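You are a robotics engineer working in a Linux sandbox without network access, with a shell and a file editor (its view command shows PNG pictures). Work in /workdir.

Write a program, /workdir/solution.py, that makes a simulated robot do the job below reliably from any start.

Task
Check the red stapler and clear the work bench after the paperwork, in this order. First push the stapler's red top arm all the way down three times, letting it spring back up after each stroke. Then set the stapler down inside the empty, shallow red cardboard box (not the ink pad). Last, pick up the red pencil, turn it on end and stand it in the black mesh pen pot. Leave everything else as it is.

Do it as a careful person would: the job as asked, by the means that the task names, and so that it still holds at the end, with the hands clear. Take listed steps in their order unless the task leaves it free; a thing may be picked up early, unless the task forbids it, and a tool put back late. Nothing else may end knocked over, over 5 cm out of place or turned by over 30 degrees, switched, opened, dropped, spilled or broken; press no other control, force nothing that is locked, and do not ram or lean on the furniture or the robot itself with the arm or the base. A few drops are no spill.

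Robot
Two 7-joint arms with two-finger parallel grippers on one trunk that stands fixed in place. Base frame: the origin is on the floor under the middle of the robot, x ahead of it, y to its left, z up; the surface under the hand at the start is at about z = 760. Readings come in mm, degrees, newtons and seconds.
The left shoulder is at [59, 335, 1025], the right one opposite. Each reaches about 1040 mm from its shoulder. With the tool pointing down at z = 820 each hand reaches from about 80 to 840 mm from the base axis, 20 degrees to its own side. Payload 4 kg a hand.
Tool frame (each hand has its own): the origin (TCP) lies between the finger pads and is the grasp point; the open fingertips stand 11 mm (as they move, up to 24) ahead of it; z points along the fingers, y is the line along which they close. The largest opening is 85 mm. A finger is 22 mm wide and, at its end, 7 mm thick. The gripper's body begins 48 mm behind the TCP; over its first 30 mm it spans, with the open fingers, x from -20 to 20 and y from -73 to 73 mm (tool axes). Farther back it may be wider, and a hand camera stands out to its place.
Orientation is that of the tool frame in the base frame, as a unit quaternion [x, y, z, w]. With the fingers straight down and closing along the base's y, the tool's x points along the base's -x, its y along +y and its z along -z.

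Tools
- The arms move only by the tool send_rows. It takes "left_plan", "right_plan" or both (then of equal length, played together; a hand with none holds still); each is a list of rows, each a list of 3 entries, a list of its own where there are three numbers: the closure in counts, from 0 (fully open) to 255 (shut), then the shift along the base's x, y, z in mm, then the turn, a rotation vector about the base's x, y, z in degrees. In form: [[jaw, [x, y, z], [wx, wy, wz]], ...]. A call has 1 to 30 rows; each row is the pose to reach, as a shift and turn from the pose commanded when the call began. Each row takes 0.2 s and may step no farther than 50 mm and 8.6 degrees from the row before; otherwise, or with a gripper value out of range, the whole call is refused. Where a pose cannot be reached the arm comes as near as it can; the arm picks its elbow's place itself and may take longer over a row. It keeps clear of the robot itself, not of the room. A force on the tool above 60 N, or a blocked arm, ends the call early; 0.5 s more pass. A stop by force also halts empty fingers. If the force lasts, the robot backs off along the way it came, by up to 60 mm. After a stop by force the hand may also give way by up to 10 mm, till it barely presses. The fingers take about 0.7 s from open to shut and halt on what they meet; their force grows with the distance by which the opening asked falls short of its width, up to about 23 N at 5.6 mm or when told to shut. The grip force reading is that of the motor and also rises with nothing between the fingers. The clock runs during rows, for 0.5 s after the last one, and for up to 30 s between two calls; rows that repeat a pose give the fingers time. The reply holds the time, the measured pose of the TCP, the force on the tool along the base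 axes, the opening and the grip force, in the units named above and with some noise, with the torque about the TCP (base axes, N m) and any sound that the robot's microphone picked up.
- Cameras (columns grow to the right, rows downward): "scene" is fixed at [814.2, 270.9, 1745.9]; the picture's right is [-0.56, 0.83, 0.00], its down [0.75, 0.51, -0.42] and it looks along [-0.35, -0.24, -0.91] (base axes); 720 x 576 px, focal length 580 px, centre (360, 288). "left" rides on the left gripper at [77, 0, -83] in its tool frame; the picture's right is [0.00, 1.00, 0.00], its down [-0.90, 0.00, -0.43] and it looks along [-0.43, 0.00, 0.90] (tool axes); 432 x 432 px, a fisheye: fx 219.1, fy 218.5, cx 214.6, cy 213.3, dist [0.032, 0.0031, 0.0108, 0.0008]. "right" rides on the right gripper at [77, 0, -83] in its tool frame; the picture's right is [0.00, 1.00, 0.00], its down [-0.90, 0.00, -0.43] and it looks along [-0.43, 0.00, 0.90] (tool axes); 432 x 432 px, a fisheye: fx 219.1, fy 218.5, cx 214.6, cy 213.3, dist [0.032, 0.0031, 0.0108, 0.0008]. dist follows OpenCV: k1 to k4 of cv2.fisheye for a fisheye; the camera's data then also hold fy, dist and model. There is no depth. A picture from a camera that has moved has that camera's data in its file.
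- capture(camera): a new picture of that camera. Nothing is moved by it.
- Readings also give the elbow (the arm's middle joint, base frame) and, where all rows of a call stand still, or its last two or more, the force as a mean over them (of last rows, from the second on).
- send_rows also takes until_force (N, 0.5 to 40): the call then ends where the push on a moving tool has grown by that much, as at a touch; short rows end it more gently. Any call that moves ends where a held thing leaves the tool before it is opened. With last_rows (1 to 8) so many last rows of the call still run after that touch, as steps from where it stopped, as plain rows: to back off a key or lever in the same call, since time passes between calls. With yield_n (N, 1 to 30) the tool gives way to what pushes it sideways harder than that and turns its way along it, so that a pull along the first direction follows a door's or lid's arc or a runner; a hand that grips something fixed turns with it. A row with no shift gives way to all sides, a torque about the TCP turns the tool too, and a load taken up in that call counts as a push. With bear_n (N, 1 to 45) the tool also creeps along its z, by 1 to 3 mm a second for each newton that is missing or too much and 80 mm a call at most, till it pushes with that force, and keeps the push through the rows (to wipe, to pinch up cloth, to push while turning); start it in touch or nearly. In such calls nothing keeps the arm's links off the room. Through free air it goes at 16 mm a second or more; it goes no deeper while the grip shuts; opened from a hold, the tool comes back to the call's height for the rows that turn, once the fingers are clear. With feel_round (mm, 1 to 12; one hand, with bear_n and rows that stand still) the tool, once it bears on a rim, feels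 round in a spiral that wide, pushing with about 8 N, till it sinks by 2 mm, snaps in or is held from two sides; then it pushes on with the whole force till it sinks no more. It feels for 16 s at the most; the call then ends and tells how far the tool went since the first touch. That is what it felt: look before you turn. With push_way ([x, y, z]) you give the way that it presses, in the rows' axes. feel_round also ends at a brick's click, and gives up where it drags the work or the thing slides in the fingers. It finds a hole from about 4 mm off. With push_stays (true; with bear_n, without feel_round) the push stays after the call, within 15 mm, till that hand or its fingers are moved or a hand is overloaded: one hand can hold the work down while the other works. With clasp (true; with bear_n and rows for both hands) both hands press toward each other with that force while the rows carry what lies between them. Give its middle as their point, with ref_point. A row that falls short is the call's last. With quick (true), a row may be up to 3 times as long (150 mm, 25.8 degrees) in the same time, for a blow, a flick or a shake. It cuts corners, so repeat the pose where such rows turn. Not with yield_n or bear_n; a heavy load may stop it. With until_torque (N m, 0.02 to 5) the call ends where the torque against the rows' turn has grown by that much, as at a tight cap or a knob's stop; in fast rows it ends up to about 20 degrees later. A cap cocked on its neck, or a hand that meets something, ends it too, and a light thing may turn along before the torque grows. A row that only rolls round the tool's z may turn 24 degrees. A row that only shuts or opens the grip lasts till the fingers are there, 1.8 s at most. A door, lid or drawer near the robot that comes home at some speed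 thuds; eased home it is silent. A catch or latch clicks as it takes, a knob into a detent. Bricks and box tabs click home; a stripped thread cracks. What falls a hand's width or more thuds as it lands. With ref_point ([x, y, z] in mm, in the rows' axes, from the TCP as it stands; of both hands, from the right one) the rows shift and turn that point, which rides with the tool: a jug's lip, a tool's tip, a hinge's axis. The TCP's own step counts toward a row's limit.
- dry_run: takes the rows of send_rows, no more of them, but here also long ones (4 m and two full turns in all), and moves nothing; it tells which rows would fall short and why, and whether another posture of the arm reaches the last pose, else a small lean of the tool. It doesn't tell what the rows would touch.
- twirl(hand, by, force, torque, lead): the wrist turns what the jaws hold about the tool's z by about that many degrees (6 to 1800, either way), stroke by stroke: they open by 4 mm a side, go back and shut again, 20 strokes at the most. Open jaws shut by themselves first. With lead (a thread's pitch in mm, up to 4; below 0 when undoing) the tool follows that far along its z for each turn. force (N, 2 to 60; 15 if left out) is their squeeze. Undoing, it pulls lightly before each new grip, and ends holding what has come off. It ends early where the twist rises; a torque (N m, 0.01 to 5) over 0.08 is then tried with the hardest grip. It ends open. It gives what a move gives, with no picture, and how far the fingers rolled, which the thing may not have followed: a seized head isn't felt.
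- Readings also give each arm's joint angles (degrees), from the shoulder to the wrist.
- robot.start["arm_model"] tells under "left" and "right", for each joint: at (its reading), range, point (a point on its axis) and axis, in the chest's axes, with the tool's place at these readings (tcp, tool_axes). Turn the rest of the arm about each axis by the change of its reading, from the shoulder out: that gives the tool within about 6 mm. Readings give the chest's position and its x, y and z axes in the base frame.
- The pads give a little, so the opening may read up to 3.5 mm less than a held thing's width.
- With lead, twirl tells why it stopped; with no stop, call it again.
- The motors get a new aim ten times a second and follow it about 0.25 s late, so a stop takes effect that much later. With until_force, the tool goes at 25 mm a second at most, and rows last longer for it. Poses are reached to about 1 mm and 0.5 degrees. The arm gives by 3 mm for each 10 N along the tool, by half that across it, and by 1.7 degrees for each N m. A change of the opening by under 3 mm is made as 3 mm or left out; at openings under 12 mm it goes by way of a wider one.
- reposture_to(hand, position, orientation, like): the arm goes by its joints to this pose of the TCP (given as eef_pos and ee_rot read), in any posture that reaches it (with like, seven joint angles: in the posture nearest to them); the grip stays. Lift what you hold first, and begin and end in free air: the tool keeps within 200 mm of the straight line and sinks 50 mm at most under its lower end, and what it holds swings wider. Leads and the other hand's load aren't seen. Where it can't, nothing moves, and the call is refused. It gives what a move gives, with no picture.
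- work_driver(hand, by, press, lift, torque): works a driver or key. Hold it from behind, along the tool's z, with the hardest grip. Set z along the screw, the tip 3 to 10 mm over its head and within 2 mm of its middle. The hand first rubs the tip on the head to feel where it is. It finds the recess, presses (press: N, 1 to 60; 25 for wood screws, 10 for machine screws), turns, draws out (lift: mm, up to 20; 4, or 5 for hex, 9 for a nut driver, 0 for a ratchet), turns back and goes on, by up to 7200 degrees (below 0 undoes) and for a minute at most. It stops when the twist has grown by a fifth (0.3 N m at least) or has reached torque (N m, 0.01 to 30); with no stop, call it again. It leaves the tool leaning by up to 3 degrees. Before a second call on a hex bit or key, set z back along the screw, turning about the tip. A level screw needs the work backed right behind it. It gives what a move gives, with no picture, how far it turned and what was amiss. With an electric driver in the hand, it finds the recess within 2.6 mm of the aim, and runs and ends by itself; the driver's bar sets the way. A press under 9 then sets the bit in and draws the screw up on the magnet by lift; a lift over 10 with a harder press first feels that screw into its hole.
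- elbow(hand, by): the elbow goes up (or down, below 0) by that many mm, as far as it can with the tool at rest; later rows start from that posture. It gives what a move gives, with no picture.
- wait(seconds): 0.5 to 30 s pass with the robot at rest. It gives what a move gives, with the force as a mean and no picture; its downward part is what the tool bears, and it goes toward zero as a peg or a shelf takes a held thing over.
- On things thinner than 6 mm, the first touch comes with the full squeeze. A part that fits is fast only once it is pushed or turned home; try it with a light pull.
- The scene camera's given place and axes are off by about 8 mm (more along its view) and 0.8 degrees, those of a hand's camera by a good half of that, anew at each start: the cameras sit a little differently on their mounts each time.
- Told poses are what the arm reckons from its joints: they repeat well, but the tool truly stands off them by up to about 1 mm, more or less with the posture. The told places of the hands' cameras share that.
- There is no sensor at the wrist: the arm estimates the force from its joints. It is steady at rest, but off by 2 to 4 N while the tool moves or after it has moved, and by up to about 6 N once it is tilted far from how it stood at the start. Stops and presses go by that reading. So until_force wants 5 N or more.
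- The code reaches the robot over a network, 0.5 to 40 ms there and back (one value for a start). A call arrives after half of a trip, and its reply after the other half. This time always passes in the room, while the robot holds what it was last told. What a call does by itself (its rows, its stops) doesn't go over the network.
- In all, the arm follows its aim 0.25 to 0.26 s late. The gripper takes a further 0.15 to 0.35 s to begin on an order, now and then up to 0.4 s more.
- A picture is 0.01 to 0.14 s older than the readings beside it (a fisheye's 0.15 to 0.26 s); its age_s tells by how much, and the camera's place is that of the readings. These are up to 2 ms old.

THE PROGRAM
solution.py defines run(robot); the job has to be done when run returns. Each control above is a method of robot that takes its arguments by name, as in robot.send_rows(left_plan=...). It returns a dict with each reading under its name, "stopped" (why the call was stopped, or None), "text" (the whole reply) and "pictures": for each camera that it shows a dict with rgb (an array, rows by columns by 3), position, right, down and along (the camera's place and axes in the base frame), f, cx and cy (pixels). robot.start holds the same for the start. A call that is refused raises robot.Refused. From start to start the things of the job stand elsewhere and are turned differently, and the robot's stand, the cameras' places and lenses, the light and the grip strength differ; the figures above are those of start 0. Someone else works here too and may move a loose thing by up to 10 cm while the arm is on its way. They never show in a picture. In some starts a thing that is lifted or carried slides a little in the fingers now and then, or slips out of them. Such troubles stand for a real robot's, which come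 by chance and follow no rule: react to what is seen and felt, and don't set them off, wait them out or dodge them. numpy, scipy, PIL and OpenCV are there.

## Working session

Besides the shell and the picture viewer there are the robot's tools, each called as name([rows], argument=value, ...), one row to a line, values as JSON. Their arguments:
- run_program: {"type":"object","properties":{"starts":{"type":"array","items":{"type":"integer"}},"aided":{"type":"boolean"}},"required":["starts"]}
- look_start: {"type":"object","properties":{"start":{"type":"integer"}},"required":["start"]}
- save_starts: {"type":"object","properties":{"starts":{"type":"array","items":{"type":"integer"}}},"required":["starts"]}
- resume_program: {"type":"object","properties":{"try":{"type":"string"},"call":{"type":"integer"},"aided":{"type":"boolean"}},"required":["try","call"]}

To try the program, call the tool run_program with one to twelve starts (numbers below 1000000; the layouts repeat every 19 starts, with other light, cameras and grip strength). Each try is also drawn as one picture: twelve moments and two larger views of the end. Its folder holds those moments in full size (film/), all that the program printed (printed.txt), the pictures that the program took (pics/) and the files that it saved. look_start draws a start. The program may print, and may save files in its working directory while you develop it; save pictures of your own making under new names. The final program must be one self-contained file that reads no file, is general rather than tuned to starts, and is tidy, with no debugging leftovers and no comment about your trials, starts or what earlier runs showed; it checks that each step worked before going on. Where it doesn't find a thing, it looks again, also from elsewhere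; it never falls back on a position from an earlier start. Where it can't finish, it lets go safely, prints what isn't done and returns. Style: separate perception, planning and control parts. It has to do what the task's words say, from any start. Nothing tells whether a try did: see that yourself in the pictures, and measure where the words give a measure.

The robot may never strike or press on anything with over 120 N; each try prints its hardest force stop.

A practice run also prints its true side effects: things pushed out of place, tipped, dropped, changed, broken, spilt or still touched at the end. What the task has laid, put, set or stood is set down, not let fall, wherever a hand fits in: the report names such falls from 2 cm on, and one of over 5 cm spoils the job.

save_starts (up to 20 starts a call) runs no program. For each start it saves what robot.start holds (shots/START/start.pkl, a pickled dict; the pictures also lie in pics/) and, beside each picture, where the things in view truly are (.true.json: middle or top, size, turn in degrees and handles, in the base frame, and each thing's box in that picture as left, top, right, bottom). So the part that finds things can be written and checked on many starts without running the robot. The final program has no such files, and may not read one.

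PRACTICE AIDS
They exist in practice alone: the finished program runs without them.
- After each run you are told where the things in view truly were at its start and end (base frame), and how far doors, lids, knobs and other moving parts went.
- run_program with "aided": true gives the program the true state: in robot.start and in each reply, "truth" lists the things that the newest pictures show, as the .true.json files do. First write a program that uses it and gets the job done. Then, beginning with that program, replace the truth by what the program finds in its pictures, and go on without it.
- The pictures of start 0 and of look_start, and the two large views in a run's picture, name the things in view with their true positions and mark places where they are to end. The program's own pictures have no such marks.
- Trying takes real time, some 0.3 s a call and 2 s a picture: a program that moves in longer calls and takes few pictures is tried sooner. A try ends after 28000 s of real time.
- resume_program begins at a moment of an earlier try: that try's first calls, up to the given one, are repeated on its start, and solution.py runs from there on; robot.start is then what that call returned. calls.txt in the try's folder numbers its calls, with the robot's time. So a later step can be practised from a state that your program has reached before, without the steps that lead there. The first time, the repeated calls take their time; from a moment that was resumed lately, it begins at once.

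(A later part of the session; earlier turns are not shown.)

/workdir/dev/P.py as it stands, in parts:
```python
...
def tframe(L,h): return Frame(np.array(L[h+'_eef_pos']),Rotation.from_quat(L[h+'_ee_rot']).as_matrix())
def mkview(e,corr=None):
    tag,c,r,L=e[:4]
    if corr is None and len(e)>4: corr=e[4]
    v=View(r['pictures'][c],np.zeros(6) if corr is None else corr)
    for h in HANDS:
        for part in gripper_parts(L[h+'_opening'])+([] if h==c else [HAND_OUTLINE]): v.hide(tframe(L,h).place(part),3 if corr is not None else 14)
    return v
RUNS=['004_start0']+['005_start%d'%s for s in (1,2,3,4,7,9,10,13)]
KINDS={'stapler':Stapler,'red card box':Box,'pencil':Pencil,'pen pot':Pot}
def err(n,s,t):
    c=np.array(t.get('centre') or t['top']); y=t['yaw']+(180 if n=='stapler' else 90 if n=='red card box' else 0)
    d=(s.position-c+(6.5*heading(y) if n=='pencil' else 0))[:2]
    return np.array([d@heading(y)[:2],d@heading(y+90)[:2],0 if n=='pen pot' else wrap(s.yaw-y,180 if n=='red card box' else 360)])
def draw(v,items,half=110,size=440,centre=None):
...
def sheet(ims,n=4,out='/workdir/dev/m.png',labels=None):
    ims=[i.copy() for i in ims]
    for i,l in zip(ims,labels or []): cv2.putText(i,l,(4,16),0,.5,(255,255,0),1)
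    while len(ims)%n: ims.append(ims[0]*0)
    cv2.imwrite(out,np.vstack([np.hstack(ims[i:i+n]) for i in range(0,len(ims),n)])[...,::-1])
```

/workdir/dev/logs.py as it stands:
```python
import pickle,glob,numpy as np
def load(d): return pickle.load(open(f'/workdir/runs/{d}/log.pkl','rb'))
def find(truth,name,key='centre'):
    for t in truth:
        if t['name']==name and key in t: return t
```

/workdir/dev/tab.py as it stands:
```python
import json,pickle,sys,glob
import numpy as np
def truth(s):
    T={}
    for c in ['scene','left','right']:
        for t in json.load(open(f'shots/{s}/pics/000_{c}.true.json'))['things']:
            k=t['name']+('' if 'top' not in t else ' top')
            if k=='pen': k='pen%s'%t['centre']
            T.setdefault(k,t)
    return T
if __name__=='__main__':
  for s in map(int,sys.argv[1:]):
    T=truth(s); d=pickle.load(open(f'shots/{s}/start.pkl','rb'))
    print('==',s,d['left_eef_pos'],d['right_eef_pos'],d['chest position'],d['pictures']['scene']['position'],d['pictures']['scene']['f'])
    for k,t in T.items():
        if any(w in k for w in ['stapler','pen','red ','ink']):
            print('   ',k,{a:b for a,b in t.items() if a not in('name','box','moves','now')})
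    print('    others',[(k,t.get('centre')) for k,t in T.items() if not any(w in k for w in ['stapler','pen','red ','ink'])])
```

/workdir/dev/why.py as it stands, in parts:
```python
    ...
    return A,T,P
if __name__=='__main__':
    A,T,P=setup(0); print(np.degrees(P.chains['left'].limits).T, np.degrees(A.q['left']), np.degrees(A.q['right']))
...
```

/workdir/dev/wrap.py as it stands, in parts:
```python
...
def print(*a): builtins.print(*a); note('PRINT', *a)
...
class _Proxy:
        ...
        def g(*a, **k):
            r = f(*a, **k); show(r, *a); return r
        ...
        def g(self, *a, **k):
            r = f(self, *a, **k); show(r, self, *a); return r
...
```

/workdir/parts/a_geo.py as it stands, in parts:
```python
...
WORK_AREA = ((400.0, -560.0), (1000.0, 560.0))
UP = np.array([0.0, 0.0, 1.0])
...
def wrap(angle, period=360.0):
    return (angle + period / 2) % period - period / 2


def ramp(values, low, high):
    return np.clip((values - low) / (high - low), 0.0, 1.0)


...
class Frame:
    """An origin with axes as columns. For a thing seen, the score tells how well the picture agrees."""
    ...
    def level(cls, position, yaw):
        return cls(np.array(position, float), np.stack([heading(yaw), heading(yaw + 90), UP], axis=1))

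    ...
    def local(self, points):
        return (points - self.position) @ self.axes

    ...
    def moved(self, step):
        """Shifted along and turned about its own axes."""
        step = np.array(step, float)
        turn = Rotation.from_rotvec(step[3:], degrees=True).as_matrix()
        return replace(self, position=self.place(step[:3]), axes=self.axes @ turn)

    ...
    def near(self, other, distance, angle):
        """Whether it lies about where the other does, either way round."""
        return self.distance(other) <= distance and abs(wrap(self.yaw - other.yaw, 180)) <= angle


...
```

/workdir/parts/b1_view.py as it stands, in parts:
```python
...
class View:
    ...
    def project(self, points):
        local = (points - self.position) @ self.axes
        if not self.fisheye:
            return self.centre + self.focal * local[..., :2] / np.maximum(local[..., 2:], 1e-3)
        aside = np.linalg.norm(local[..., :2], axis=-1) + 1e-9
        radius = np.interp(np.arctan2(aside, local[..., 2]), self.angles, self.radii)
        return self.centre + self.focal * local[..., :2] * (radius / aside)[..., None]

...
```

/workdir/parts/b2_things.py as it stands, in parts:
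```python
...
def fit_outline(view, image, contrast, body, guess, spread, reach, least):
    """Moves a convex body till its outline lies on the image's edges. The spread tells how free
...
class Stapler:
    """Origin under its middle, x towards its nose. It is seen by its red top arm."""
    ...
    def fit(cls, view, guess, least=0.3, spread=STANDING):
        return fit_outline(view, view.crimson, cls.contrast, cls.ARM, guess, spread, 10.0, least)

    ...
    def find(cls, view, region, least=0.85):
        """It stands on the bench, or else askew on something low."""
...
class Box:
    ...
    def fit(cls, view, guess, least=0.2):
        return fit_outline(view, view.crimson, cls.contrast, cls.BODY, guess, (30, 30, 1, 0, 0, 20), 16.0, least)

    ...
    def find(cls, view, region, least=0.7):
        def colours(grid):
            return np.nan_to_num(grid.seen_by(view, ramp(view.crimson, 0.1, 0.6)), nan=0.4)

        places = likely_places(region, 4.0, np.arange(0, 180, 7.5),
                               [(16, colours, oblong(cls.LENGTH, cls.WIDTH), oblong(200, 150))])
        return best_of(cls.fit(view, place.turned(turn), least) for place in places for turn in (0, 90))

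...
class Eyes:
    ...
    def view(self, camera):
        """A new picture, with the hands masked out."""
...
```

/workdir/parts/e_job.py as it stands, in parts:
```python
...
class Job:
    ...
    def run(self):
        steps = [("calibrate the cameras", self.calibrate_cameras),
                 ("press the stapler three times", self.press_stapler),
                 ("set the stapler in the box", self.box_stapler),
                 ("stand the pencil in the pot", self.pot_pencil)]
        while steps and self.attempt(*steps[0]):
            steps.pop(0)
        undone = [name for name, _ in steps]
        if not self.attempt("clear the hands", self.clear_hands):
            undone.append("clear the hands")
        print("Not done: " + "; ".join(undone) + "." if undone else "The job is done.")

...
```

View /workdir/dev/m.png

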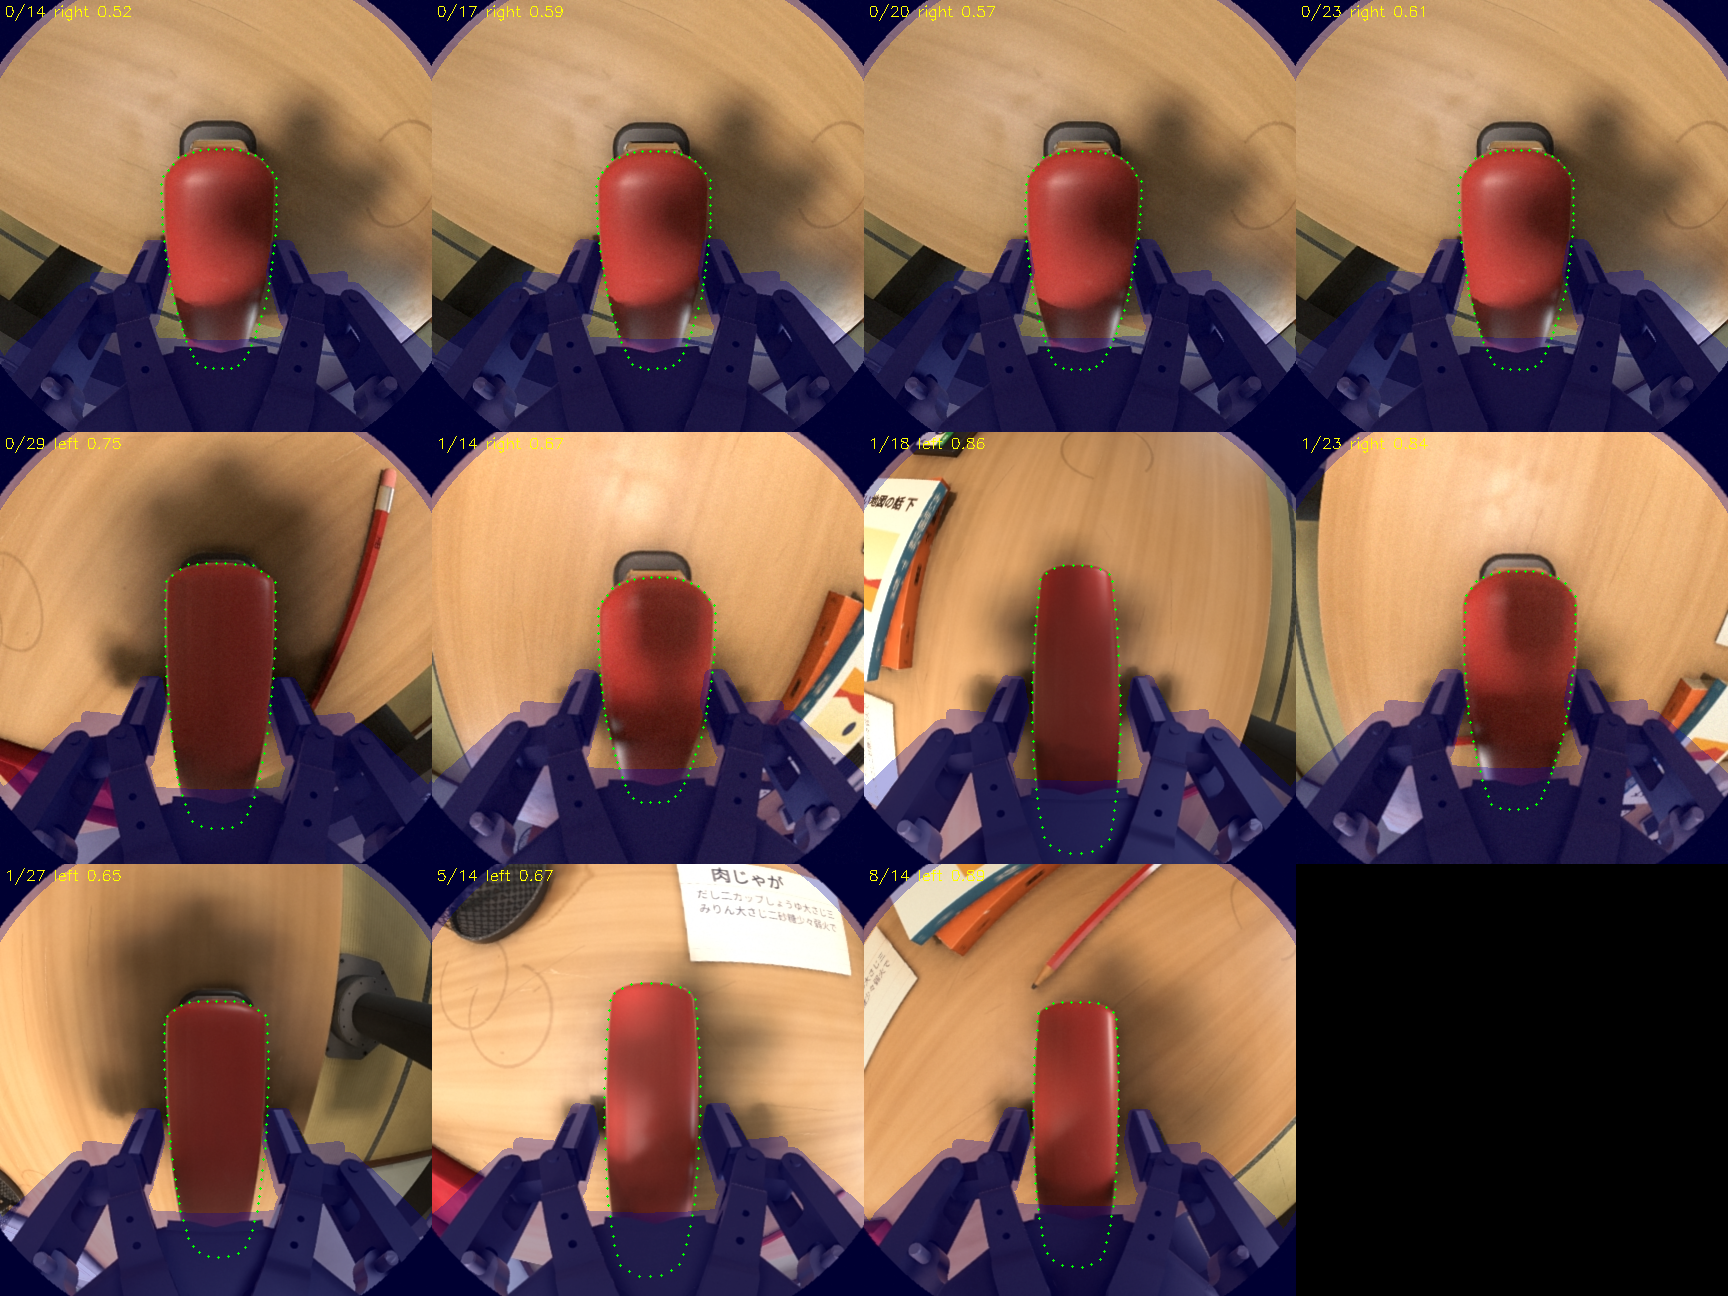

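```bash
cd /workdir && cat > dev/t13.py <<'EOF'
from P import *
rng=np.random.default_rng(0)
for s in (0,1,5,8):
    L=pickle.load(open(f'/workdir/runs/008_start{s}/log.pkl','rb'))
    for i,e in enumerate(L):
        if e[0].endswith('pick_stapler/confirm') or e[0].endswith('press_stapler/confirm'):
            v=mkview(e); p,a=e[5]['stapler']; g=Frame(p,a)
            out=[]
            for sp in ((30,30,0,0,0,20),(30,30,1,0,0,20),(30,30,2,0,0,20)):
                f=Stapler.fit(v,g,spread=sp); out.append('%.2f %s'%(f.score,g.local(f.position).round(1)))
            bad=[]
            for k in range(40):
                d=rng.uniform(10,60); t=rng.uniform(0,6.28); gg=g.moved((d*np.cos(t),d*np.sin(t),0,0,0,rng.uniform(-1,1)*rng.choice([3,15,40])))
                f=Stapler.fit(v,gg,spread=(30,30,1,0,0,20))
                if f.near(gg,7,5): bad.append(f.score)
            print(s,i,e[0][-18:-8],*out,'| false max %.2f'%max(bad,default=0))
EOF
cd dev && python t13.py
```

```text
0 9 ss_stapler 0.91 [ 0.1 -0.4  0. ] 0.93 [-0.3 -0.2 -1.1] 0.94 [-0.6  0.  -1.9] | false max 0.03
0 10 ss_stapler 0.87 [-0.1 -0.7  0. ] 0.89 [-0.5 -0.5 -1.2] 0.91 [-0.9 -0.5 -2.3] | false max 0.22
0 11 ss_stapler 0.89 [ 0.2 -0.6  0. ] 0.94 [-0.2 -0.6 -1. ] 0.92 [-0.6 -0.6 -2.2] | false max 0.00
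0 14 ck_stapler 0.52 [-0.3 -0.5  0. ] 0.93 [-0.5  0.3 -3.3] 0.93 [-0.5  0.3 -3.5] | false max 0.07
0 17 ck_stapler 0.59 [-0.4 -1.4  0. ] 0.92 [-0.6 -0.1 -3.1] 0.92 [-0.6 -0.1 -3.3] | false max 0.02
0 20 ck_stapler 0.57 [-0.7  0.8  0. ] 0.92 [-0.8  0.2 -2.8] 0.92 [-0.8  0.1 -3. ] | false max 0.01
0 23 ck_stapler 0.61 [-0.7 -0.6  0. ] 0.95 [-0.8  0.4 -2.8] 0.95 [-0.8  0.4 -3. ] | false max 0.06
0 29 ck_stapler 0.75 [1.5 0.8 0. ] 0.83 [ 1.4  0.3 -1.9] 0.83 [ 1.3  0.4 -2.1] | false max 0.06
1 9 ss_stapler 0.88 [-0.3 -0.   0. ] 0.86 [-0.4  0.  -0.5] 0.86 [-0.6  0.  -0.9] | false max 0.00
1 10 ss_stapler 0.94 [-0.5 -1.8  0. ] 0.94 [-0.7 -2.1 -0.4] 0.95 [-1.  -2.5 -1. ] | false max 0.19
1 11 ss_stapler 0.88 [-1.5 -4.3  0. ] 0.93 [-1.7 -4.5 -0.4] 0.93 [-1.9 -4.8 -0.9] | false max 0.94
1 14 ck_stapler 0.67 [-0.6 -1.9  0. ] 0.87 [-0.6 -1.1 -2.5] 0.89 [-0.6 -1.1 -2.7] | false max 0.05
1 18 ck_stapler 0.86 [ 1.1 -0.4  0. ] 0.93 [ 0.2 -0.4 -2. ] 0.94 [-0.  -0.4 -2.3] | false max 0.01
1 23 ck_stapler 0.84 [-1.2 -0.4  0. ] 0.91 [-1.3 -0.6  1.1] 0.91 [-1.3 -0.6  1.2] | false max 0.00
1 27 ck_stapler 0.65 [2.3 2.2 0. ] 0.93 [ 2.4  0.9 -3.3] 0.93 [ 2.4  0.8 -3.6] | false max 0.12
5 9 ss_stapler 0.89 [2.2 0.  0. ] 0.95 [ 1.   0.1 -2.2] 0.95 [ 0.3  0.1 -3.5] | false max 0.01
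5 10 ss_stapler 0.88 [1.7 0.4 0. ] 0.95 [ 0.4  0.4 -2.4] 0.96 [-0.3  0.4 -3.7] | false max 0.00
5 11 ss_stapler 0.89 [0.8 0.6 0. ] 0.95 [-0.4  0.6 -2.1] 0.96 [-1.1  0.6 -3.4] | false max 0.09
5 14 ck_stapler 0.67 [1.2 0.4 0. ] 0.96 [ 0.1  0.6 -3.6] 0.96 [-0.   0.6 -4. ] | false max 0.05
8 9 ss_stapler 0.90 [-0.6  0.6  0. ] 0.90 [-0.5  0.7  0.2] 0.90 [-0.5  0.7  0.3] | false max 0.00
8 10 ss_stapler 0.91 [-1.1  0.6  0. ] 0.89 [-0.9  0.5  0.5] 0.90 [-0.8  0.6  0.9] | false max 0.01
8 11 ss_stapler 0.84 [-1.2 -0.4  0. ] 0.81 [-1.1 -0.4  0.5] 0.84 [-1.  -0.2  0.9] | false max 0.02
8 14 ck_stapler 0.89 [0.5 0.3 0. ] 0.92 [ 0.2  0.4 -1.2] 0.93 [ 0.2  0.4 -1.4] | false max 0.21
```

```bash
cd /workdir && cat > dev/t14.py <<'EOF'
from P import *
ims=[];lab=[]
for s in (0,1,5,8):
    L=pickle.load(open(f'/workdir/runs/008_start{s}/log.pkl','rb'))
    k=0
    for i,e in enumerate(L):
        if e[0]=='box_stapler' or (e[0]=='pot_pencil/locate' and k<1):
            k+=e[0]=='pot_pencil/locate'
            v=mkview(e); t=find(e[2]['truth'],'stapler')
            g=Frame.level([*t['centre'][:2],764],t['yaw']+180)
            f=Stapler.fit(v,g,spread=(30,30,1,0,0,20)); h=Stapler.find(v,WORK_AREA)
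            half=216 if v.fisheye else 70
            ims.append(draw(v,[(Stapler,f)],half,432)); lab.append('%d/%d %.2f find %.2f %s'%(s,i,f.score,h.score if h else 0,err('stapler',h,t).round() if h else ''))
            c=v.project(f.position); k2=432/(2*half); c=np.clip(c,half,np.array(v.crimson.shape[::-1])-half)
            im=cv2.applyColorMap((np.clip((v.crimson+.2)/1.4,0,1)*255).astype(np.uint8),cv2.COLORMAP_TURBO)[...,::-1]
            ims.append(cv2.warpAffine(np.ascontiguousarray(im),np.array([[k2,0,216-k2*c[0]],[0,k2,216-k2*c[1]]]),(432,432))); lab.append('')
sheet(ims,4,labels=lab)
EOF
cd dev && python t14.py
```

```text
(no output)
```

View /workdir/dev/m.png

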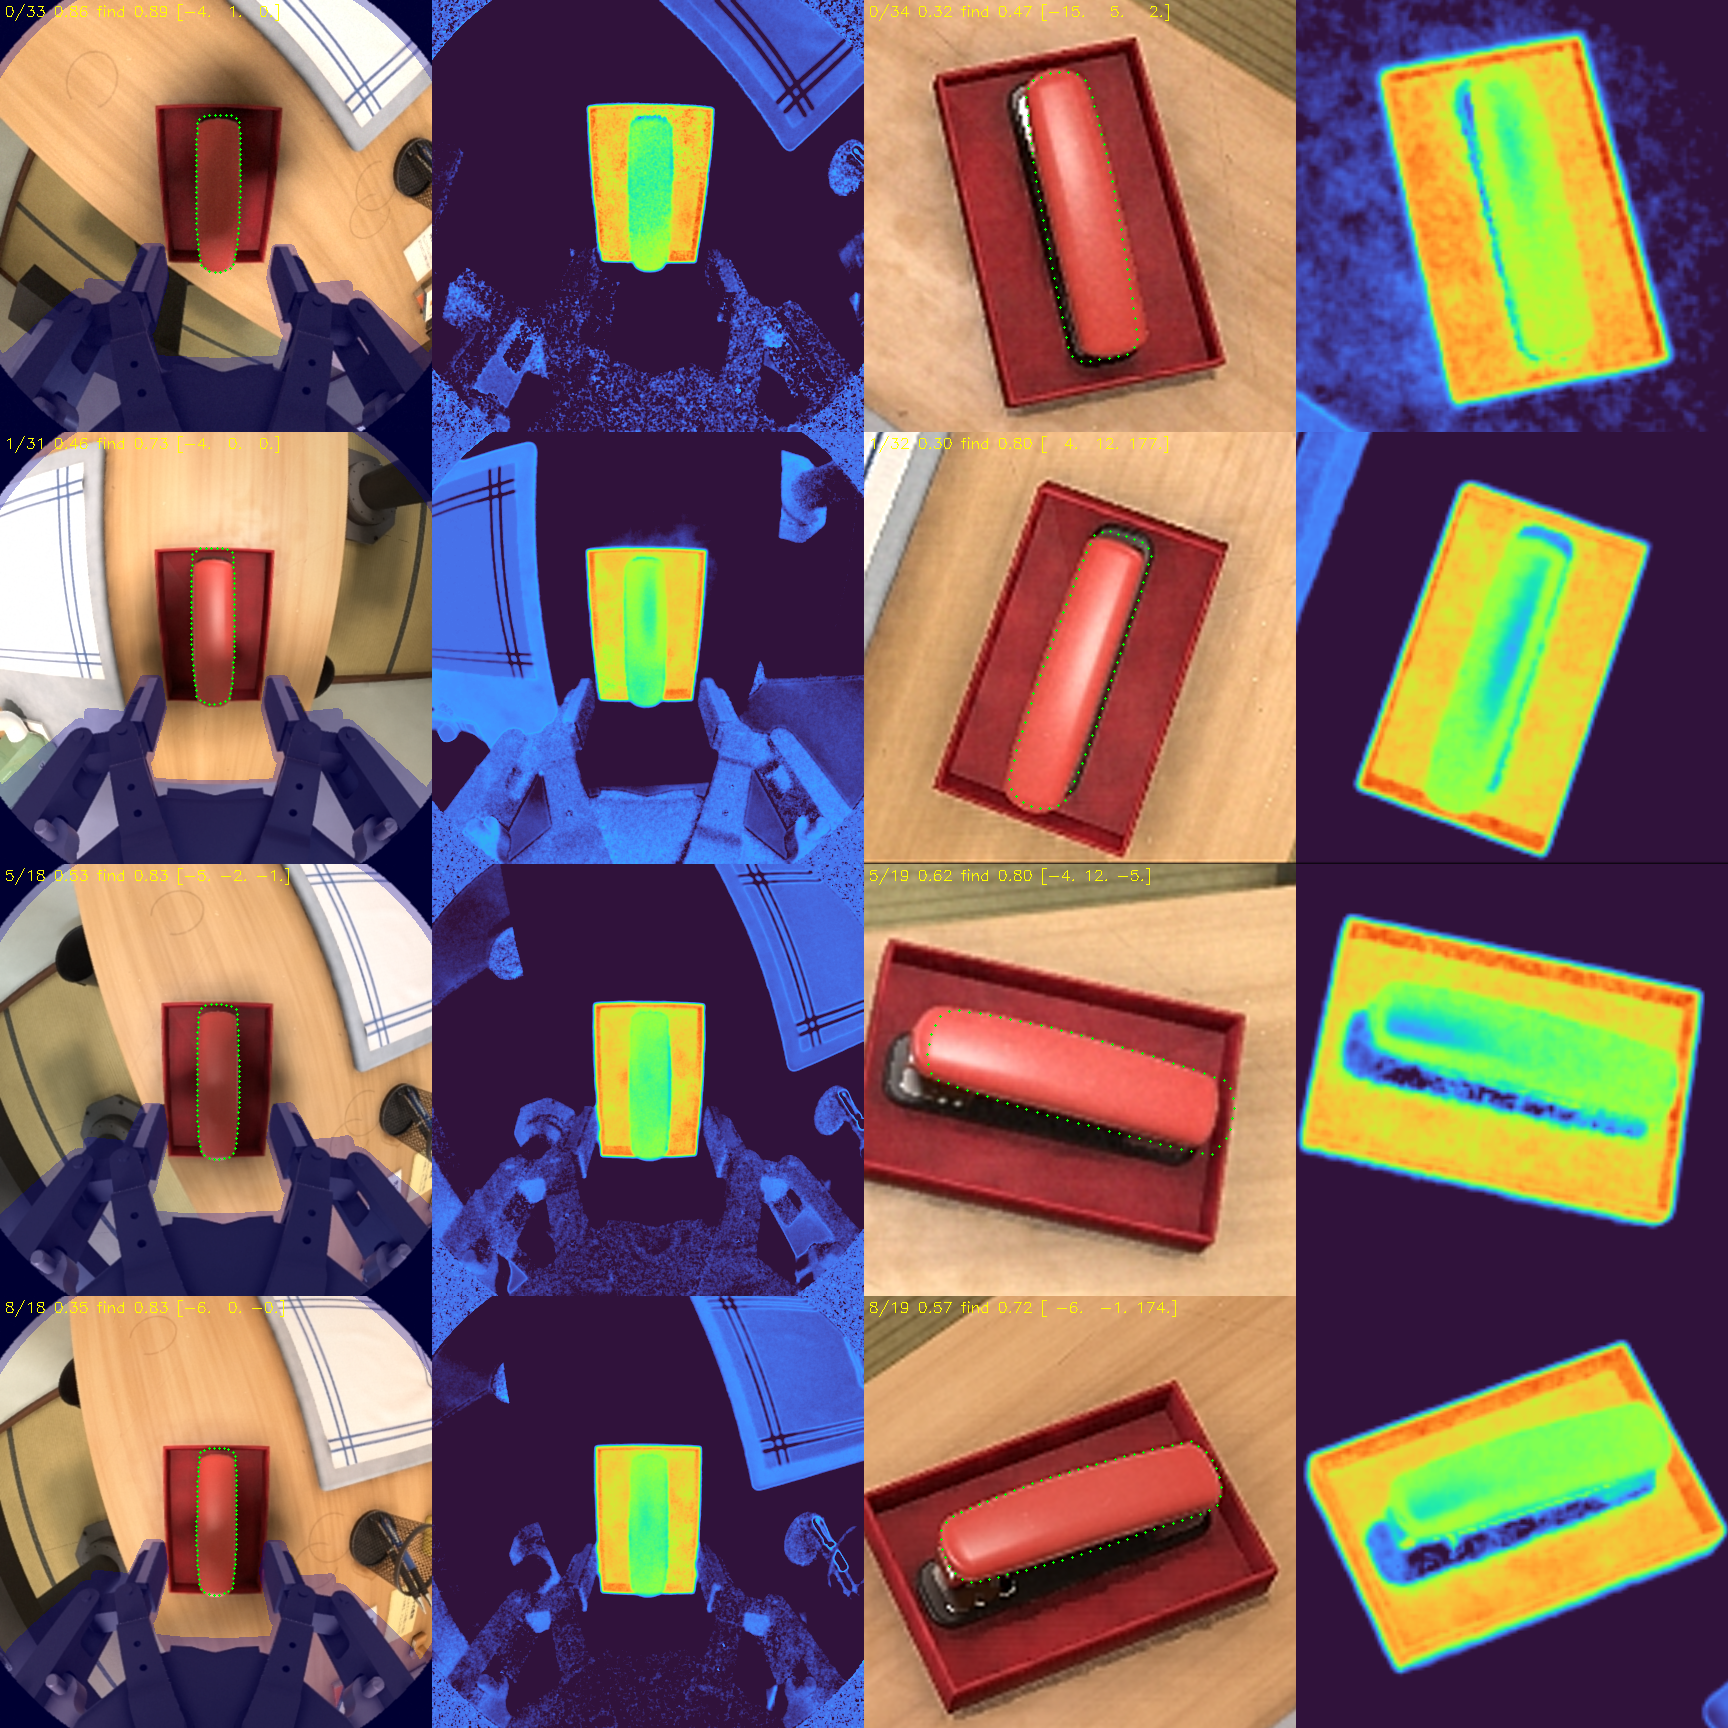

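```bash
cd /workdir/dev && cat tfind.py; echo; cat tfind2.py; echo; python - <<'EOF'
from P import *
import collections
for r in ('004_start0','005_start1','007_start0','008_start0'):
    L=load(r); print(r,len(L),collections.Counter(e[0] for e in L), len(L[0]))
print(pickle.load(open('cal.pkl','rb')).keys())
EOF
```

```text
from P import *
import os,time; os.chdir('/workdir')
from tab import truth
REG=((400,-560),(1000,560))
print('scene')
for s in range(19):
    d=pickle.load(open(f'shots/{s}/start.pkl','rb')); T=truth(s); v=View(d['pictures']['scene']); t0=time.time()
    for h in HANDS: v.hide(HAND_OUTLINE@Rotation.from_quat(d[h+'_ee_rot']).as_matrix().T+d[h+'_eef_pos'])
    out=''
    for n,K in KINDS.items():
        f=K.find(v,REG); t=T.get(n) or T.get(n+' top')
        out+=' | %-6s'%n[:6]+(' none'.ljust(21) if f is None else ' %.2f %4.0f %4.0f %4.0f '%(f.score,*err(n,f,t)) if t else ' %.2f no truth'%f.score)
    print(s,out,'%.1fs'%(time.time()-t0))

from P import *
import os,time
C=pickle.load(open('cal7.pkl','rb'))
REG=((400,-560),(1000,560))
for d in ['007_start0','007_start5','007_start8','007_start12']:
    L=load(d); T={}
    for e in L:
        for n in KINDS:
            t=find(e[2]['truth'],n) or find(e[2]['truth'],n,'top')
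            if t: T[n]=t
    for e in L:
        if 'early' in e[0] or 'late' in e[0] or (e[1]!='scene' and (d,e[1]) not in C): continue
        v=mkview(e,C.get((d,e[1]))); out=''
        for n,K in KINDS.items():
            f=K.find(v,REG); t=T[n]; E=None if f is None else err(n,f,t)
            out+=' | '+('-'.ljust(20) if f is None else ('%.2f %4.1f %4.1f %4.1f'%(f.score,*E)).ljust(20) if np.abs(E).max()<15 else ('%.2f WRONG %d'%(f.score,np.abs(E).max())).ljust(20))
        print(d[9:],e[0],e[1][0],out)

004_start0 35 Counter({'stapler_hover': 3, 'stapler_grasp': 3, 'stapler_lift': 3, 'stapler_carried': 3, 'stapler_left': 3, 'after_stapler': 3, 'c1': 2, 'c2': 2, 'c3': 2, 'parked': 1, 'pot_top': 1, 'pencil_hover': 1, 'pencil_grasp': 1, 'pencil_lift': 1, 'pencil_over': 1, 'pencil_side': 1, 'pencil_own': 1, 'pencil_in': 1, 'pencil_done': 1, 'end': 1}) 4
005_start1 34 Counter({'stapler_hover': 3, 'stapler_grasp': 3, 'stapler_lift': 3, 'stapler_carried': 3, 'stapler_left': 3, 'after_stapler': 3, 'c1': 2, 'c2': 2, 'c3': 2, 'parked': 1, 'pot_top': 1, 'pencil_hover': 1, 'pencil_grasp': 1, 'pencil_lift': 1, 'pencil_over': 1, 'pencil_side': 1, 'pencil_own': 1, 'pencil_in': 1, 'pencil_done': 1}) 4
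007_start0 17 Counter({'c0': 2, 'c1early': 2, 'c1': 2, 'c2early': 2, 'c2': 2, 'c2late': 2, 'c3': 2, 'c4': 2, 'parked': 1}) 4
008_start0 45 Counter({'calibrate_cameras/look_around': 6, 'box_stapler/locate': 5, 'box_stapler/move_stapler/pick_stapler/approach': 5, 'box_stapler/move_stapler/pick_stapler/confirm': 5, 'box_stapler/move_stapler/view_held_stapler': 4, 'press_stapler/confirm': 3, 'pot_pencil/locate': 3, 'pot_pencil/look_into_pot': 3, 'box_stapler/move_stapler/pick_stapler/view_held_stapler': 2, 'pot_pencil/lower_pencil': 2, 'calibrate_cameras': 1, 'press_stapler/locate': 1, 'press_stapler/approach': 1, 'box_stapler': 1, 'pot_pencil/pick_pencil/approach': 1, 'pot_pencil/pick_pencil/confirm': 1, 'pot_pencil/aim_pencil': 1}) 6
dict_keys([('004_start0', 'left'), ('004_start0', 'right'), ('005_start1', 'left'), ('005_start1', 'right'), ('005_start2', 'left'), ('005_start2', 'right'), ('005_start3', 'left'), ('005_start3', 'right'), ('005_start4', 'left'), ('005_start4', 'right'), ('005_start7', 'left'), ('005_start7', 'right'), ('005_start9', 'left'), ('005_start9', 'right'), ('005_start10', 'left'), ('005_start10', 'right'), ('005_start13', 'left'), ('005_start13', 'right')])
```

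```bash
cd /workdir/dev && cat > tst.py <<'EOF'
from P import *
import collections,os
C=pickle.load(open('/workdir/dev/cal.pkl','rb'))
def cases(extra=()):
    out=[]
    for d in RUNS+sorted(os.path.basename(p) for p in glob.glob('/workdir/runs/0*') if os.path.basename(p)>='008'):
        if not os.path.exists(f'/workdir/runs/{d}/log.pkl'): continue
        for i,e in enumerate(load(d)):
            T=e[2].get('truth',[]); t=find(T,'stapler'); b=find(T,'red card box')
            if not t or t.get('tilt',0)>3: continue
            corr=e[4] if len(e)>4 else C.get((d,e[1]))
            if corr is not None and len(corr)!=6: corr=corr[0]
            if e[1]!='scene' and (corr is None or not any(w in e[0] for w in ('stapler',))): continue
            g=Frame.level(np.array(t['centre'])-16*UP,t['yaw']+180)
            inbox=b is not None and np.hypot(*(np.array(b['centre'])-t['centre'])[:2])<40
            if e[1]!='scene' and np.hypot(*(tframe(e[3],e[1]).position-g.position)[:2])>90: continue
            near=e[1]!='scene' and tframe(e[3],e[1]).position[2]-g.position[2]<95
            out.append(((('scene' if len(e)>4 else 'scene-raw') if e[1]=='scene' else 'near' if near else 'hover')+('/box' if inbox else ''),d,i,e,corr,g,t))
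    return out
def report(do_find=True,show=False):
    rng=np.random.default_rng(0); R=collections.defaultdict(list); ims=[];lab=[]
    for cat,d,i,e,corr,g,t in cases():
        v=mkview(e,corr)
        if cat.startswith('scene-raw'): f=g
        else: f=Stapler.fit(v,g.moved((*rng.uniform(-3,3,2),0,0,0,rng.uniform(-2,2))))
        h=Stapler.find(v,(g.position[:2]-260,g.position[:2]+260)) if do_find and not cat.startswith('near') else g
        h=h or g.moved((99,0,0,0,0,0))
        R[cat].append([f.score,*g.local(f.position),wrap(f.yaw-g.yaw),h.score,*g.local(h.position),wrap(h.yaw-g.yaw)])
        if show and ((f is not g and f.score<.7) or (h is not g and (h.score<.7 or abs(wrap(h.yaw-g.yaw))>5))):
            ims.append(draw(v,[(Stapler,h if h is not g and (h.score<.7 or abs(wrap(h.yaw-g.yaw))>5) else f)],216 if v.fisheye else 70,360)); lab.append('%s/%d %.2f %.2f'%(d,i,f.score,h.score))
    for cat,r in sorted(R.items()):
        r=np.array(r); print('%-14s n=%3d fit min %.2f p10 %.2f med %.2f bias %s max %s | find min %.2f p10 %.2f med %.2f flips %d max %s'%(cat,len(r),r[:,0].min(),*np.percentile(r[:,0],[10,50]),np.median(r[:,1:4],0).round(1),np.abs(r[:,1:5]).max(0).round(1),r[:,5].min(),*np.percentile(r[:,5],[10,50]),(np.abs(r[:,9])>90).sum(),np.abs(r[:,6:9]).max(0).round()))
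    if ims: sheet(ims[:20],5,labels=lab)
if __name__=='__main__': report(show=True)
EOF
time python tst.py
```

```text
hover          n= 56 fit min 0.49 p10 0.60 med 0.81 bias [ 0.2 -0.8  0. ] max [5.7 4.7 0.  1.1] | find min 0.66 p10 0.78 med 0.94 flips 3 max [9. 4. 7.]
hover/box      n= 11 fit min 0.40 p10 0.53 med 0.64 bias [-2.7  0.2  0. ] max [9.2 1.6 0.  1.2] | find min 0.60 p10 0.73 med 0.83 flips 2 max [ 8.  2. 10.]
near           n= 97 fit min 0.00 p10 0.38 med 0.72 bias [ 0.5 -0.1  0. ] max [3.  5.3 0.  4.2] | find min 0.00 p10 0.00 med 0.00 flips 0 max [0. 0. 0.]
near/box       n= 12 fit min 0.41 p10 0.45 med 0.58 bias [-0.9  0.4  0. ] max [8.  1.8 0.  1.1] | find min 0.00 p10 0.00 med 0.00 flips 0 max [0. 0. 0.]
scene          n= 18 fit min 0.05 p10 0.87 med 0.92 bias [0.5 0.7 0. ] max [13.2 17.9  0.   1.2] | find min 0.85 p10 0.89 med 0.93 flips 0 max [ 7. 23.  0.]
scene-raw      n= 33 fit min 0.00 p10 0.00 med 0.00 bias [0. 0. 0.] max [0. 0. 0. 0.] | find min 0.48 p10 0.76 med 0.87 flips 3 max [26. 23. 17.]
scene-raw/box  n= 17 fit min 0.00 p10 0.00 med 0.00 bias [0. 0. 0.] max [0. 0. 0. 0.] | find min 0.00 p10 0.35 med 0.50 flips 7 max [234. 206.  42.]
scene/box      n=  9 fit min 0.29 p10 0.30 med 0.33 bias [-1.6  2.1  0. ] max [5.2 3.4 0.  3. ] | find min 0.46 p10 0.47 med 0.72 flips 4 max [15. 12. 35.]
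real	0m16.251s
user	0m15.941s
sys	0m0.611s
```

```bash
cd /workdir/dev && cat > t15.py <<'EOF'
import tst,P,sys
from P import *
S=P.Stapler
ARM0=S.ARM.copy()
def variant(dz,zs,lo,hi,b0,b1,k,sc):
    S.ARM=ARM0-dz*UP
    def scarlet(view):
        if not hasattr(view,'_s'):
            wood=1-ramp(view.crimson,lo,hi); card=ramp(view.crimson,b0,b1)
            K=np.ones((k,k),np.uint8)
            fringe=np.minimum(cv2.dilate(ramp(-view.crimson,0,.1),K),cv2.dilate(card,K)) if k else 0*wood
            view._s=(1-np.maximum(np.maximum(wood,card),fringe)).astype(np.float32)
        return view._s
    def fit(view,guess,least=.3,spread=(30,30,zs,0,0,20)):
        return P.fit_outline(view,scarlet(view),lambda i,o:(i-o)/sc,S.ARM,guess,spread,10.,least)
    S.fit=staticmethod(fit)
f0=S.fit
for dz,zs in ((0,1),(1.5,1),(2.5,1)):
    S.ARM=ARM0-dz*UP
    S.fit=staticmethod(lambda view,guess,least=.3,spread=(30,30,zs,0,0,20):f0(view,guess,least,spread))
    print('old',dz,zs); tst.report()
for a in ((1.5,1,-.1,.35,.55,.75,5,.4),(1.5,1,0,.3,.55,.75,5,.4),(1.5,1,-.1,.35,.55,.75,0,.4),(1.5,1,-.15,.45,.5,.8,5,.3)):
    print(a); variant(*a); tst.report()
EOF
time python t15.py 2>&1 | cut -c1-190
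```

```text
old 0 1
hover          n= 56 fit min 0.55 p10 0.73 med 0.95 bias [-0.  -0.8 -1.4] max [5.6 4.9 5.2 1.1] | find min 0.68 p10 0.77 med 0.96 flips 1 max [5. 5. 6.]
hover/box      n= 11 fit min 0.39 p10 0.47 med 0.73 bias [-3.3  0.1  3.5] max [10.   1.6  5.6  1.2] | find min 0.60 p10 0.67 med 0.76 flips 0 max [ 8.  2. 10.]
near           n= 97 fit min 0.00 p10 0.81 med 0.90 bias [ 0.5  0.  -0.6] max [ 4.5  6.9 13.9  3.8] | find min 0.00 p10 0.00 med 0.00 flips 0 max [0. 0. 0.]
near/box       n= 12 fit min 0.23 p10 0.42 med 0.60 bias [-0.8  0.3 -0.4] max [ 8.2  8.5 11.4 11.3] | find min 0.00 p10 0.00 med 0.00 flips 0 max [0. 0. 0.]
scene          n= 18 fit min 0.05 p10 0.88 med 0.92 bias [ 0.3  0.7 -0.1] max [13.2 17.7  0.4  1.2] | find min 0.86 p10 0.89 med 0.93 flips 0 max [ 7. 23.  0.]
scene-raw      n= 33 fit min 0.00 p10 0.00 med 0.00 bias [0. 0. 0.] max [0. 0. 0. 0.] | find min 0.46 p10 0.77 med 0.88 flips 4 max [26. 23. 17.]
scene-raw/box  n= 17 fit min 0.00 p10 0.00 med 0.00 bias [0. 0. 0.] max [0. 0. 0. 0.] | find min 0.00 p10 0.35 med 0.50 flips 7 max [234. 206.  42.]
scene/box      n=  9 fit min 0.30 p10 0.31 med 0.34 bias [-1.9  2.1  0.4] max [5.1 3.5 0.7 3. ] | find min 0.46 p10 0.47 med 0.71 flips 4 max [15. 12. 35.]
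old 1.5 1
hover          n= 56 fit min 0.50 p10 0.76 med 0.94 bias [ 0.  -0.8 -0.4] max [5.7 4.9 4.4 1.1] | find min 0.68 p10 0.79 med 0.96 flips 1 max [3. 5. 5.]
hover/box      n= 11 fit min 0.41 p10 0.48 med 0.70 bias [-3.1  0.1  4. ] max [8.2 1.6 6.4 1.2] | find min 0.59 p10 0.65 med 0.78 flips 1 max [ 8.  2. 12.]
near           n= 97 fit min 0.00 p10 0.83 med 0.91 bias [ 0.3 -0.1 -0.1] max [3.3 4.3 5.6 3.2] | find min 0.00 p10 0.00 med 0.00 flips 0 max [0. 0. 0.]
near/box       n= 12 fit min 0.41 p10 0.45 med 0.60 bias [-0.9  0.5  0.7] max [ 8.2  4.7 11.4  3.3] | find min 0.00 p10 0.00 med 0.00 flips 0 max [0. 0. 0.]
scene          n= 18 fit min 0.05 p10 0.88 med 0.92 bias [-0.2  0.7 -0.1] max [11.6 17.2  0.4  1.1] | find min 0.86 p10 0.89 med 0.93 flips 0 max [ 7. 23.  0.]
scene-raw      n= 33 fit min 0.00 p10 0.00 med 0.00 bias [0. 0. 0.] max [0. 0. 0. 0.] | find min 0.49 p10 0.76 med 0.90 flips 2 max [26. 23. 17.]
scene-raw/box  n= 17 fit min 0.00 p10 0.00 med 0.00 bias [0. 0. 0.] max [0. 0. 0. 0.] | find min 0.00 p10 0.34 med 0.49 flips 9 max [234. 206.  38.]
scene/box      n=  9 fit min 0.28 p10 0.29 med 0.32 bias [-1.4  1.9  0.4] max [5.3 3.3 0.7 3. ] | find min 0.46 p10 0.47 med 0.72 flips 5 max [15. 12. 30.]
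old 2.5 1
hover          n= 56 fit min 0.48 p10 0.78 med 0.92 bias [ 0.1 -0.8  0.2] max [5.6 4.9 4.9 1.1] | find min 0.70 p10 0.81 med 0.94 flips 1 max [3. 5. 5.]
hover/box      n= 11 fit min 0.36 p10 0.47 med 0.70 bias [-2.9  0.1  4.7] max [8.1 1.6 6.7 1.2] | find min 0.58 p10 0.63 med 0.79 flips 2 max [ 8.  2. 13.]
near           n= 97 fit min 0.00 p10 0.83 med 0.91 bias [ 0.2 -0.1  0. ] max [3.4 4.3 6.4 4.3] | find min 0.00 p10 0.00 med 0.00 flips 0 max [0. 0. 0.]
near/box       n= 12 fit min 0.41 p10 0.42 med 0.60 bias [-0.9  0.5  1.7] max [ 8.3  5.7 11.8  4.6] | find min 0.00 p10 0.00 med 0.00 flips 0 max [0. 0. 0.]
scene          n= 18 fit min 0.05 p10 0.88 med 0.92 bias [-0.2  0.7 -0.1] max [11.3 16.9  0.4  1.1] | find min 0.87 p10 0.89 med 0.93 flips 0 max [ 7. 23.  0.]
scene-raw      n= 33 fit min 0.00 p10 0.00 med 0.00 bias [0. 0. 0.] max [0. 0. 0. 0.] | find min 0.41 p10 0.76 med 0.90 flips 4 max [25. 23. 17.]
scene-raw/box  n= 17 fit min 0.00 p10 0.00 med 0.00 bias [0. 0. 0.] max [0. 0. 0. 0.] | find min 0.00 p10 0.34 med 0.50 flips 9 max [234. 206.  42.]
scene/box      n=  9 fit min 0.27 p10 0.28 med 0.32 bias [-1.1  1.7  0.4] max [5.6 3.3 0.7 3. ] | find min 0.44 p10 0.46 med 0.72 flips 5 max [21. 12. 30.]
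(1.5, 1, -0.1, 0.35, 0.55, 0.75, 5, 0.4)
hover          n= 56 fit min 0.60 p10 0.78 med 0.91 bias [ 0.1 -0.8 -1. ] max [3.2 5.  5.6 1.1] | find min 0.67 p10 0.80 med 0.93 flips 0 max [3. 5. 6.]
hover/box      n= 11 fit min 0.45 p10 0.51 med 0.61 bias [-6.1  0.   5.3] max [10.9  1.6  8.   1. ] | find min 0.51 p10 0.61 med 0.76 flips 2 max [13.  5. 16.]
near           n= 97 fit min 0.00 p10 0.79 med 0.91 bias [ 0.2 -0.  -0.7] max [3.6 4.5 6.  3.7] | find min 0.00 p10 0.00 med 0.00 flips 0 max [0. 0. 0.]
near/box       n= 12 fit min 0.64 p10 0.65 med 0.83 bias [1.  0.5 2.5] max [1.7 2.  5.3 1. ] | find min 0.00 p10 0.00 med 0.00 flips 0 max [0. 0. 0.]
scene          n= 18 fit min 0.17 p10 0.83 med 0.91 bias [ 0.3  0.7 -0.3] max [ 7.3 22.9  0.4 17.4] | find min 0.82 p10 0.88 med 0.91 flips 0 max [ 7. 23.  0.]
scene-raw      n= 33 fit min 0.00 p10 0.00 med 0.00 bias [0. 0. 0.] max [0. 0. 0. 0.] | find min 0.59 p10 0.79 med 0.90 flips 0 max [22. 23. 26.]
scene-raw/box  n= 17 fit min 0.00 p10 0.00 med 0.00 bias [0. 0. 0.] max [0. 0. 0. 0.] | find min 0.00 p10 0.43 med 0.57 flips 7 max [234. 206.  27.]
scene/box      n=  9 fit min 0.40 p10 0.40 med 0.55 bias [0.1 1.2 0.4] max [5.4 2.4 0.8 2.8] | find min 0.49 p10 0.50 med 0.72 flips 3 max [14. 18. 47.]
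(1.5, 1, 0, 0.3, 0.55, 0.75, 5, 0.4)
hover          n= 56 fit min 0.59 p10 0.76 med 0.90 bias [ 0.2 -0.8 -1.3] max [3.1 5.1 6.  1. ] | find min 0.66 p10 0.82 med 0.92 flips 1 max [3. 5. 6.]
hover/box      n= 11 fit min 0.44 p10 0.48 med 0.61 bias [-4.4  0.   4.2] max [11.   1.2  8.   1. ] | find min 0.50 p10 0.60 med 0.75 flips 2 max [12.  6. 15.]
near           n= 97 fit min 0.00 p10 0.72 med 0.90 bias [ 0.2 -0.  -0.9] max [3.7 4.3 5.6 3.9] | find min 0.00 p10 0.00 med 0.00 flips 0 max [0. 0. 0.]
near/box       n= 12 fit min 0.55 p10 0.66 med 0.83 bias [1.  0.4 2.4] max [1.8 1.7 5.3 2.7] | find min 0.00 p10 0.00 med 0.00 flips 0 max [0. 0. 0.]
scene          n= 18 fit min 0.18 p10 0.84 med 0.90 bias [ 0.2  0.6 -0.3] max [ 7.3 22.8  0.4 18.1] | find min 0.79 p10 0.87 med 0.91 flips 0 max [ 7. 23.  0.]
scene-raw      n= 33 fit min 0.00 p10 0.00 med 0.00 bias [0. 0. 0.] max [0. 0. 0. 0.] | find min 0.58 p10 0.79 med 0.89 flips 0 max [22. 23. 24.]
scene-raw/box  n= 17 fit min 0.00 p10 0.00 med 0.00 bias [0. 0. 0.] max [0. 0. 0. 0.] | find min 0.00 p10 0.44 med 0.55 flips 7 max [234. 206.  27.]
scene/box      n=  9 fit min 0.40 p10 0.40 med 0.55 bias [0.1 1.1 0.5] max [5.3 2.4 0.9 2.7] | find min 0.51 p10 0.56 med 0.70 flips 3 max [10. 17. 29.]
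(1.5, 1, -0.1, 0.35, 0.55, 0.75, 0, 0.4)
hover          n= 56 fit min 0.60 p10 0.78 med 0.91 bias [ 0.1 -0.8 -1. ] max [3.2 5.  5.6 1.1] | find min 0.67 p10 0.78 med 0.92 flips 0 max [3. 5. 6.]
hover/box      n= 11 fit min 0.42 p10 0.43 med 0.59 bias [-6.1  0.   5.3] max [11.2  1.6  8.   1. ] | find min 0.51 p10 0.61 med 0.76 flips 2 max [13.  5. 16.]
near           n= 97 fit min 0.00 p10 0.79 med 0.91 bias [ 0.2 -0.  -0.7] max [3.6 4.5 6.  3.7] | find min 0.00 p10 0.00 med 0.00 flips 0 max [0. 0. 0.]
near/box       n= 12 fit min 0.64 p10 0.65 med 0.80 bias [0.9 0.5 2.4] max [8.3 2.  5.3 1. ] | find min 0.00 p10 0.00 med 0.00 flips 0 max [0. 0. 0.]
scene          n= 18 fit min 0.17 p10 0.82 med 0.91 bias [ 0.3  0.7 -0.3] max [ 7.3 22.9  0.4 17.4] | find min 0.83 p10 0.88 med 0.91 flips 0 max [ 7. 23.  0.]
scene-raw      n= 33 fit min 0.00 p10 0.00 med 0.00 bias [0. 0. 0.] max [0. 0. 0. 0.] | find min 0.64 p10 0.77 med 0.90 flips 0 max [22. 23. 31.]
scene-raw/box  n= 17 fit min 0.00 p10 0.00 med 0.00 bias [0. 0. 0.] max [0. 0. 0. 0.] | find min 0.00 p10 0.44 med 0.58 flips 7 max [234. 206.  38.]
scene/box      n=  9 fit min 0.39 p10 0.40 med 0.54 bias [-0.1  1.3  0.4] max [5.3 2.5 0.8 2.9] | find min 0.49 p10 0.50 med 0.64 flips 3 max [19. 18. 39.]
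(1.5, 1, -0.15, 0.45, 0.5, 0.8, 5, 0.3)
hover          n= 56 fit min 0.66 p10 0.77 med 0.93 bias [ 0.1 -0.8 -1.2] max [3.  5.1 5.6 1.1] | find min 0.67 p10 0.79 med 0.94 flips 0 max [3. 5. 6.]
hover/box      n= 11 fit min 0.51 p10 0.51 med 0.67 bias [-5.9  0.1  5. ] max [11.   1.6  7.8  1.1] | find min 0.60 p10 0.64 med 0.79 flips 2 max [11.  3. 15.]
near           n= 97 fit min 0.00 p10 0.83 med 0.91 bias [ 0.2  0.  -0.8] max [3.5 4.5 5.3 3.1] | find min 0.00 p10 0.00 med 0.00 flips 0 max [0. 0. 0.]
near/box       n= 12 fit min 0.68 p10 0.75 med 0.83 bias [1.  0.6 2.5] max [1.8 1.8 5.4 0.7] | find min 0.00 p10 0.00 med 0.00 flips 0 max [0. 0. 0.]
scene          n= 18 fit min 0.18 p10 0.82 med 0.92 bias [ 0.1  0.6 -0.3] max [ 7.2 22.9  0.4 17.9] | find min 0.82 p10 0.88 med 0.92 flips 0 max [ 7. 23.  0.]
scene-raw      n= 33 fit min 0.00 p10 0.00 med 0.00 bias [0. 0. 0.] max [0. 0. 0. 0.] | find min 0.62 p10 0.78 med 0.88 flips 0 max [21. 23. 25.]
scene-raw/box  n= 17 fit min 0.00 p10 0.00 med 0.00 bias [0. 0. 0.] max [0. 0. 0. 0.] | find min 0.00 p10 0.57 med 0.64 flips 12 max [234. 206.  24.]
scene/box      n=  9 fit min 0.51 p10 0.52 med 0.57 bias [-0.2  0.7  0.4] max [5.2 2.1 0.7 2.5] | find min 0.56 p10 0.57 med 0.82 flips 0 max [10. 18. 25.]
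real	1m48.405s
user	1m46.067s
sys	0m2.472s
```

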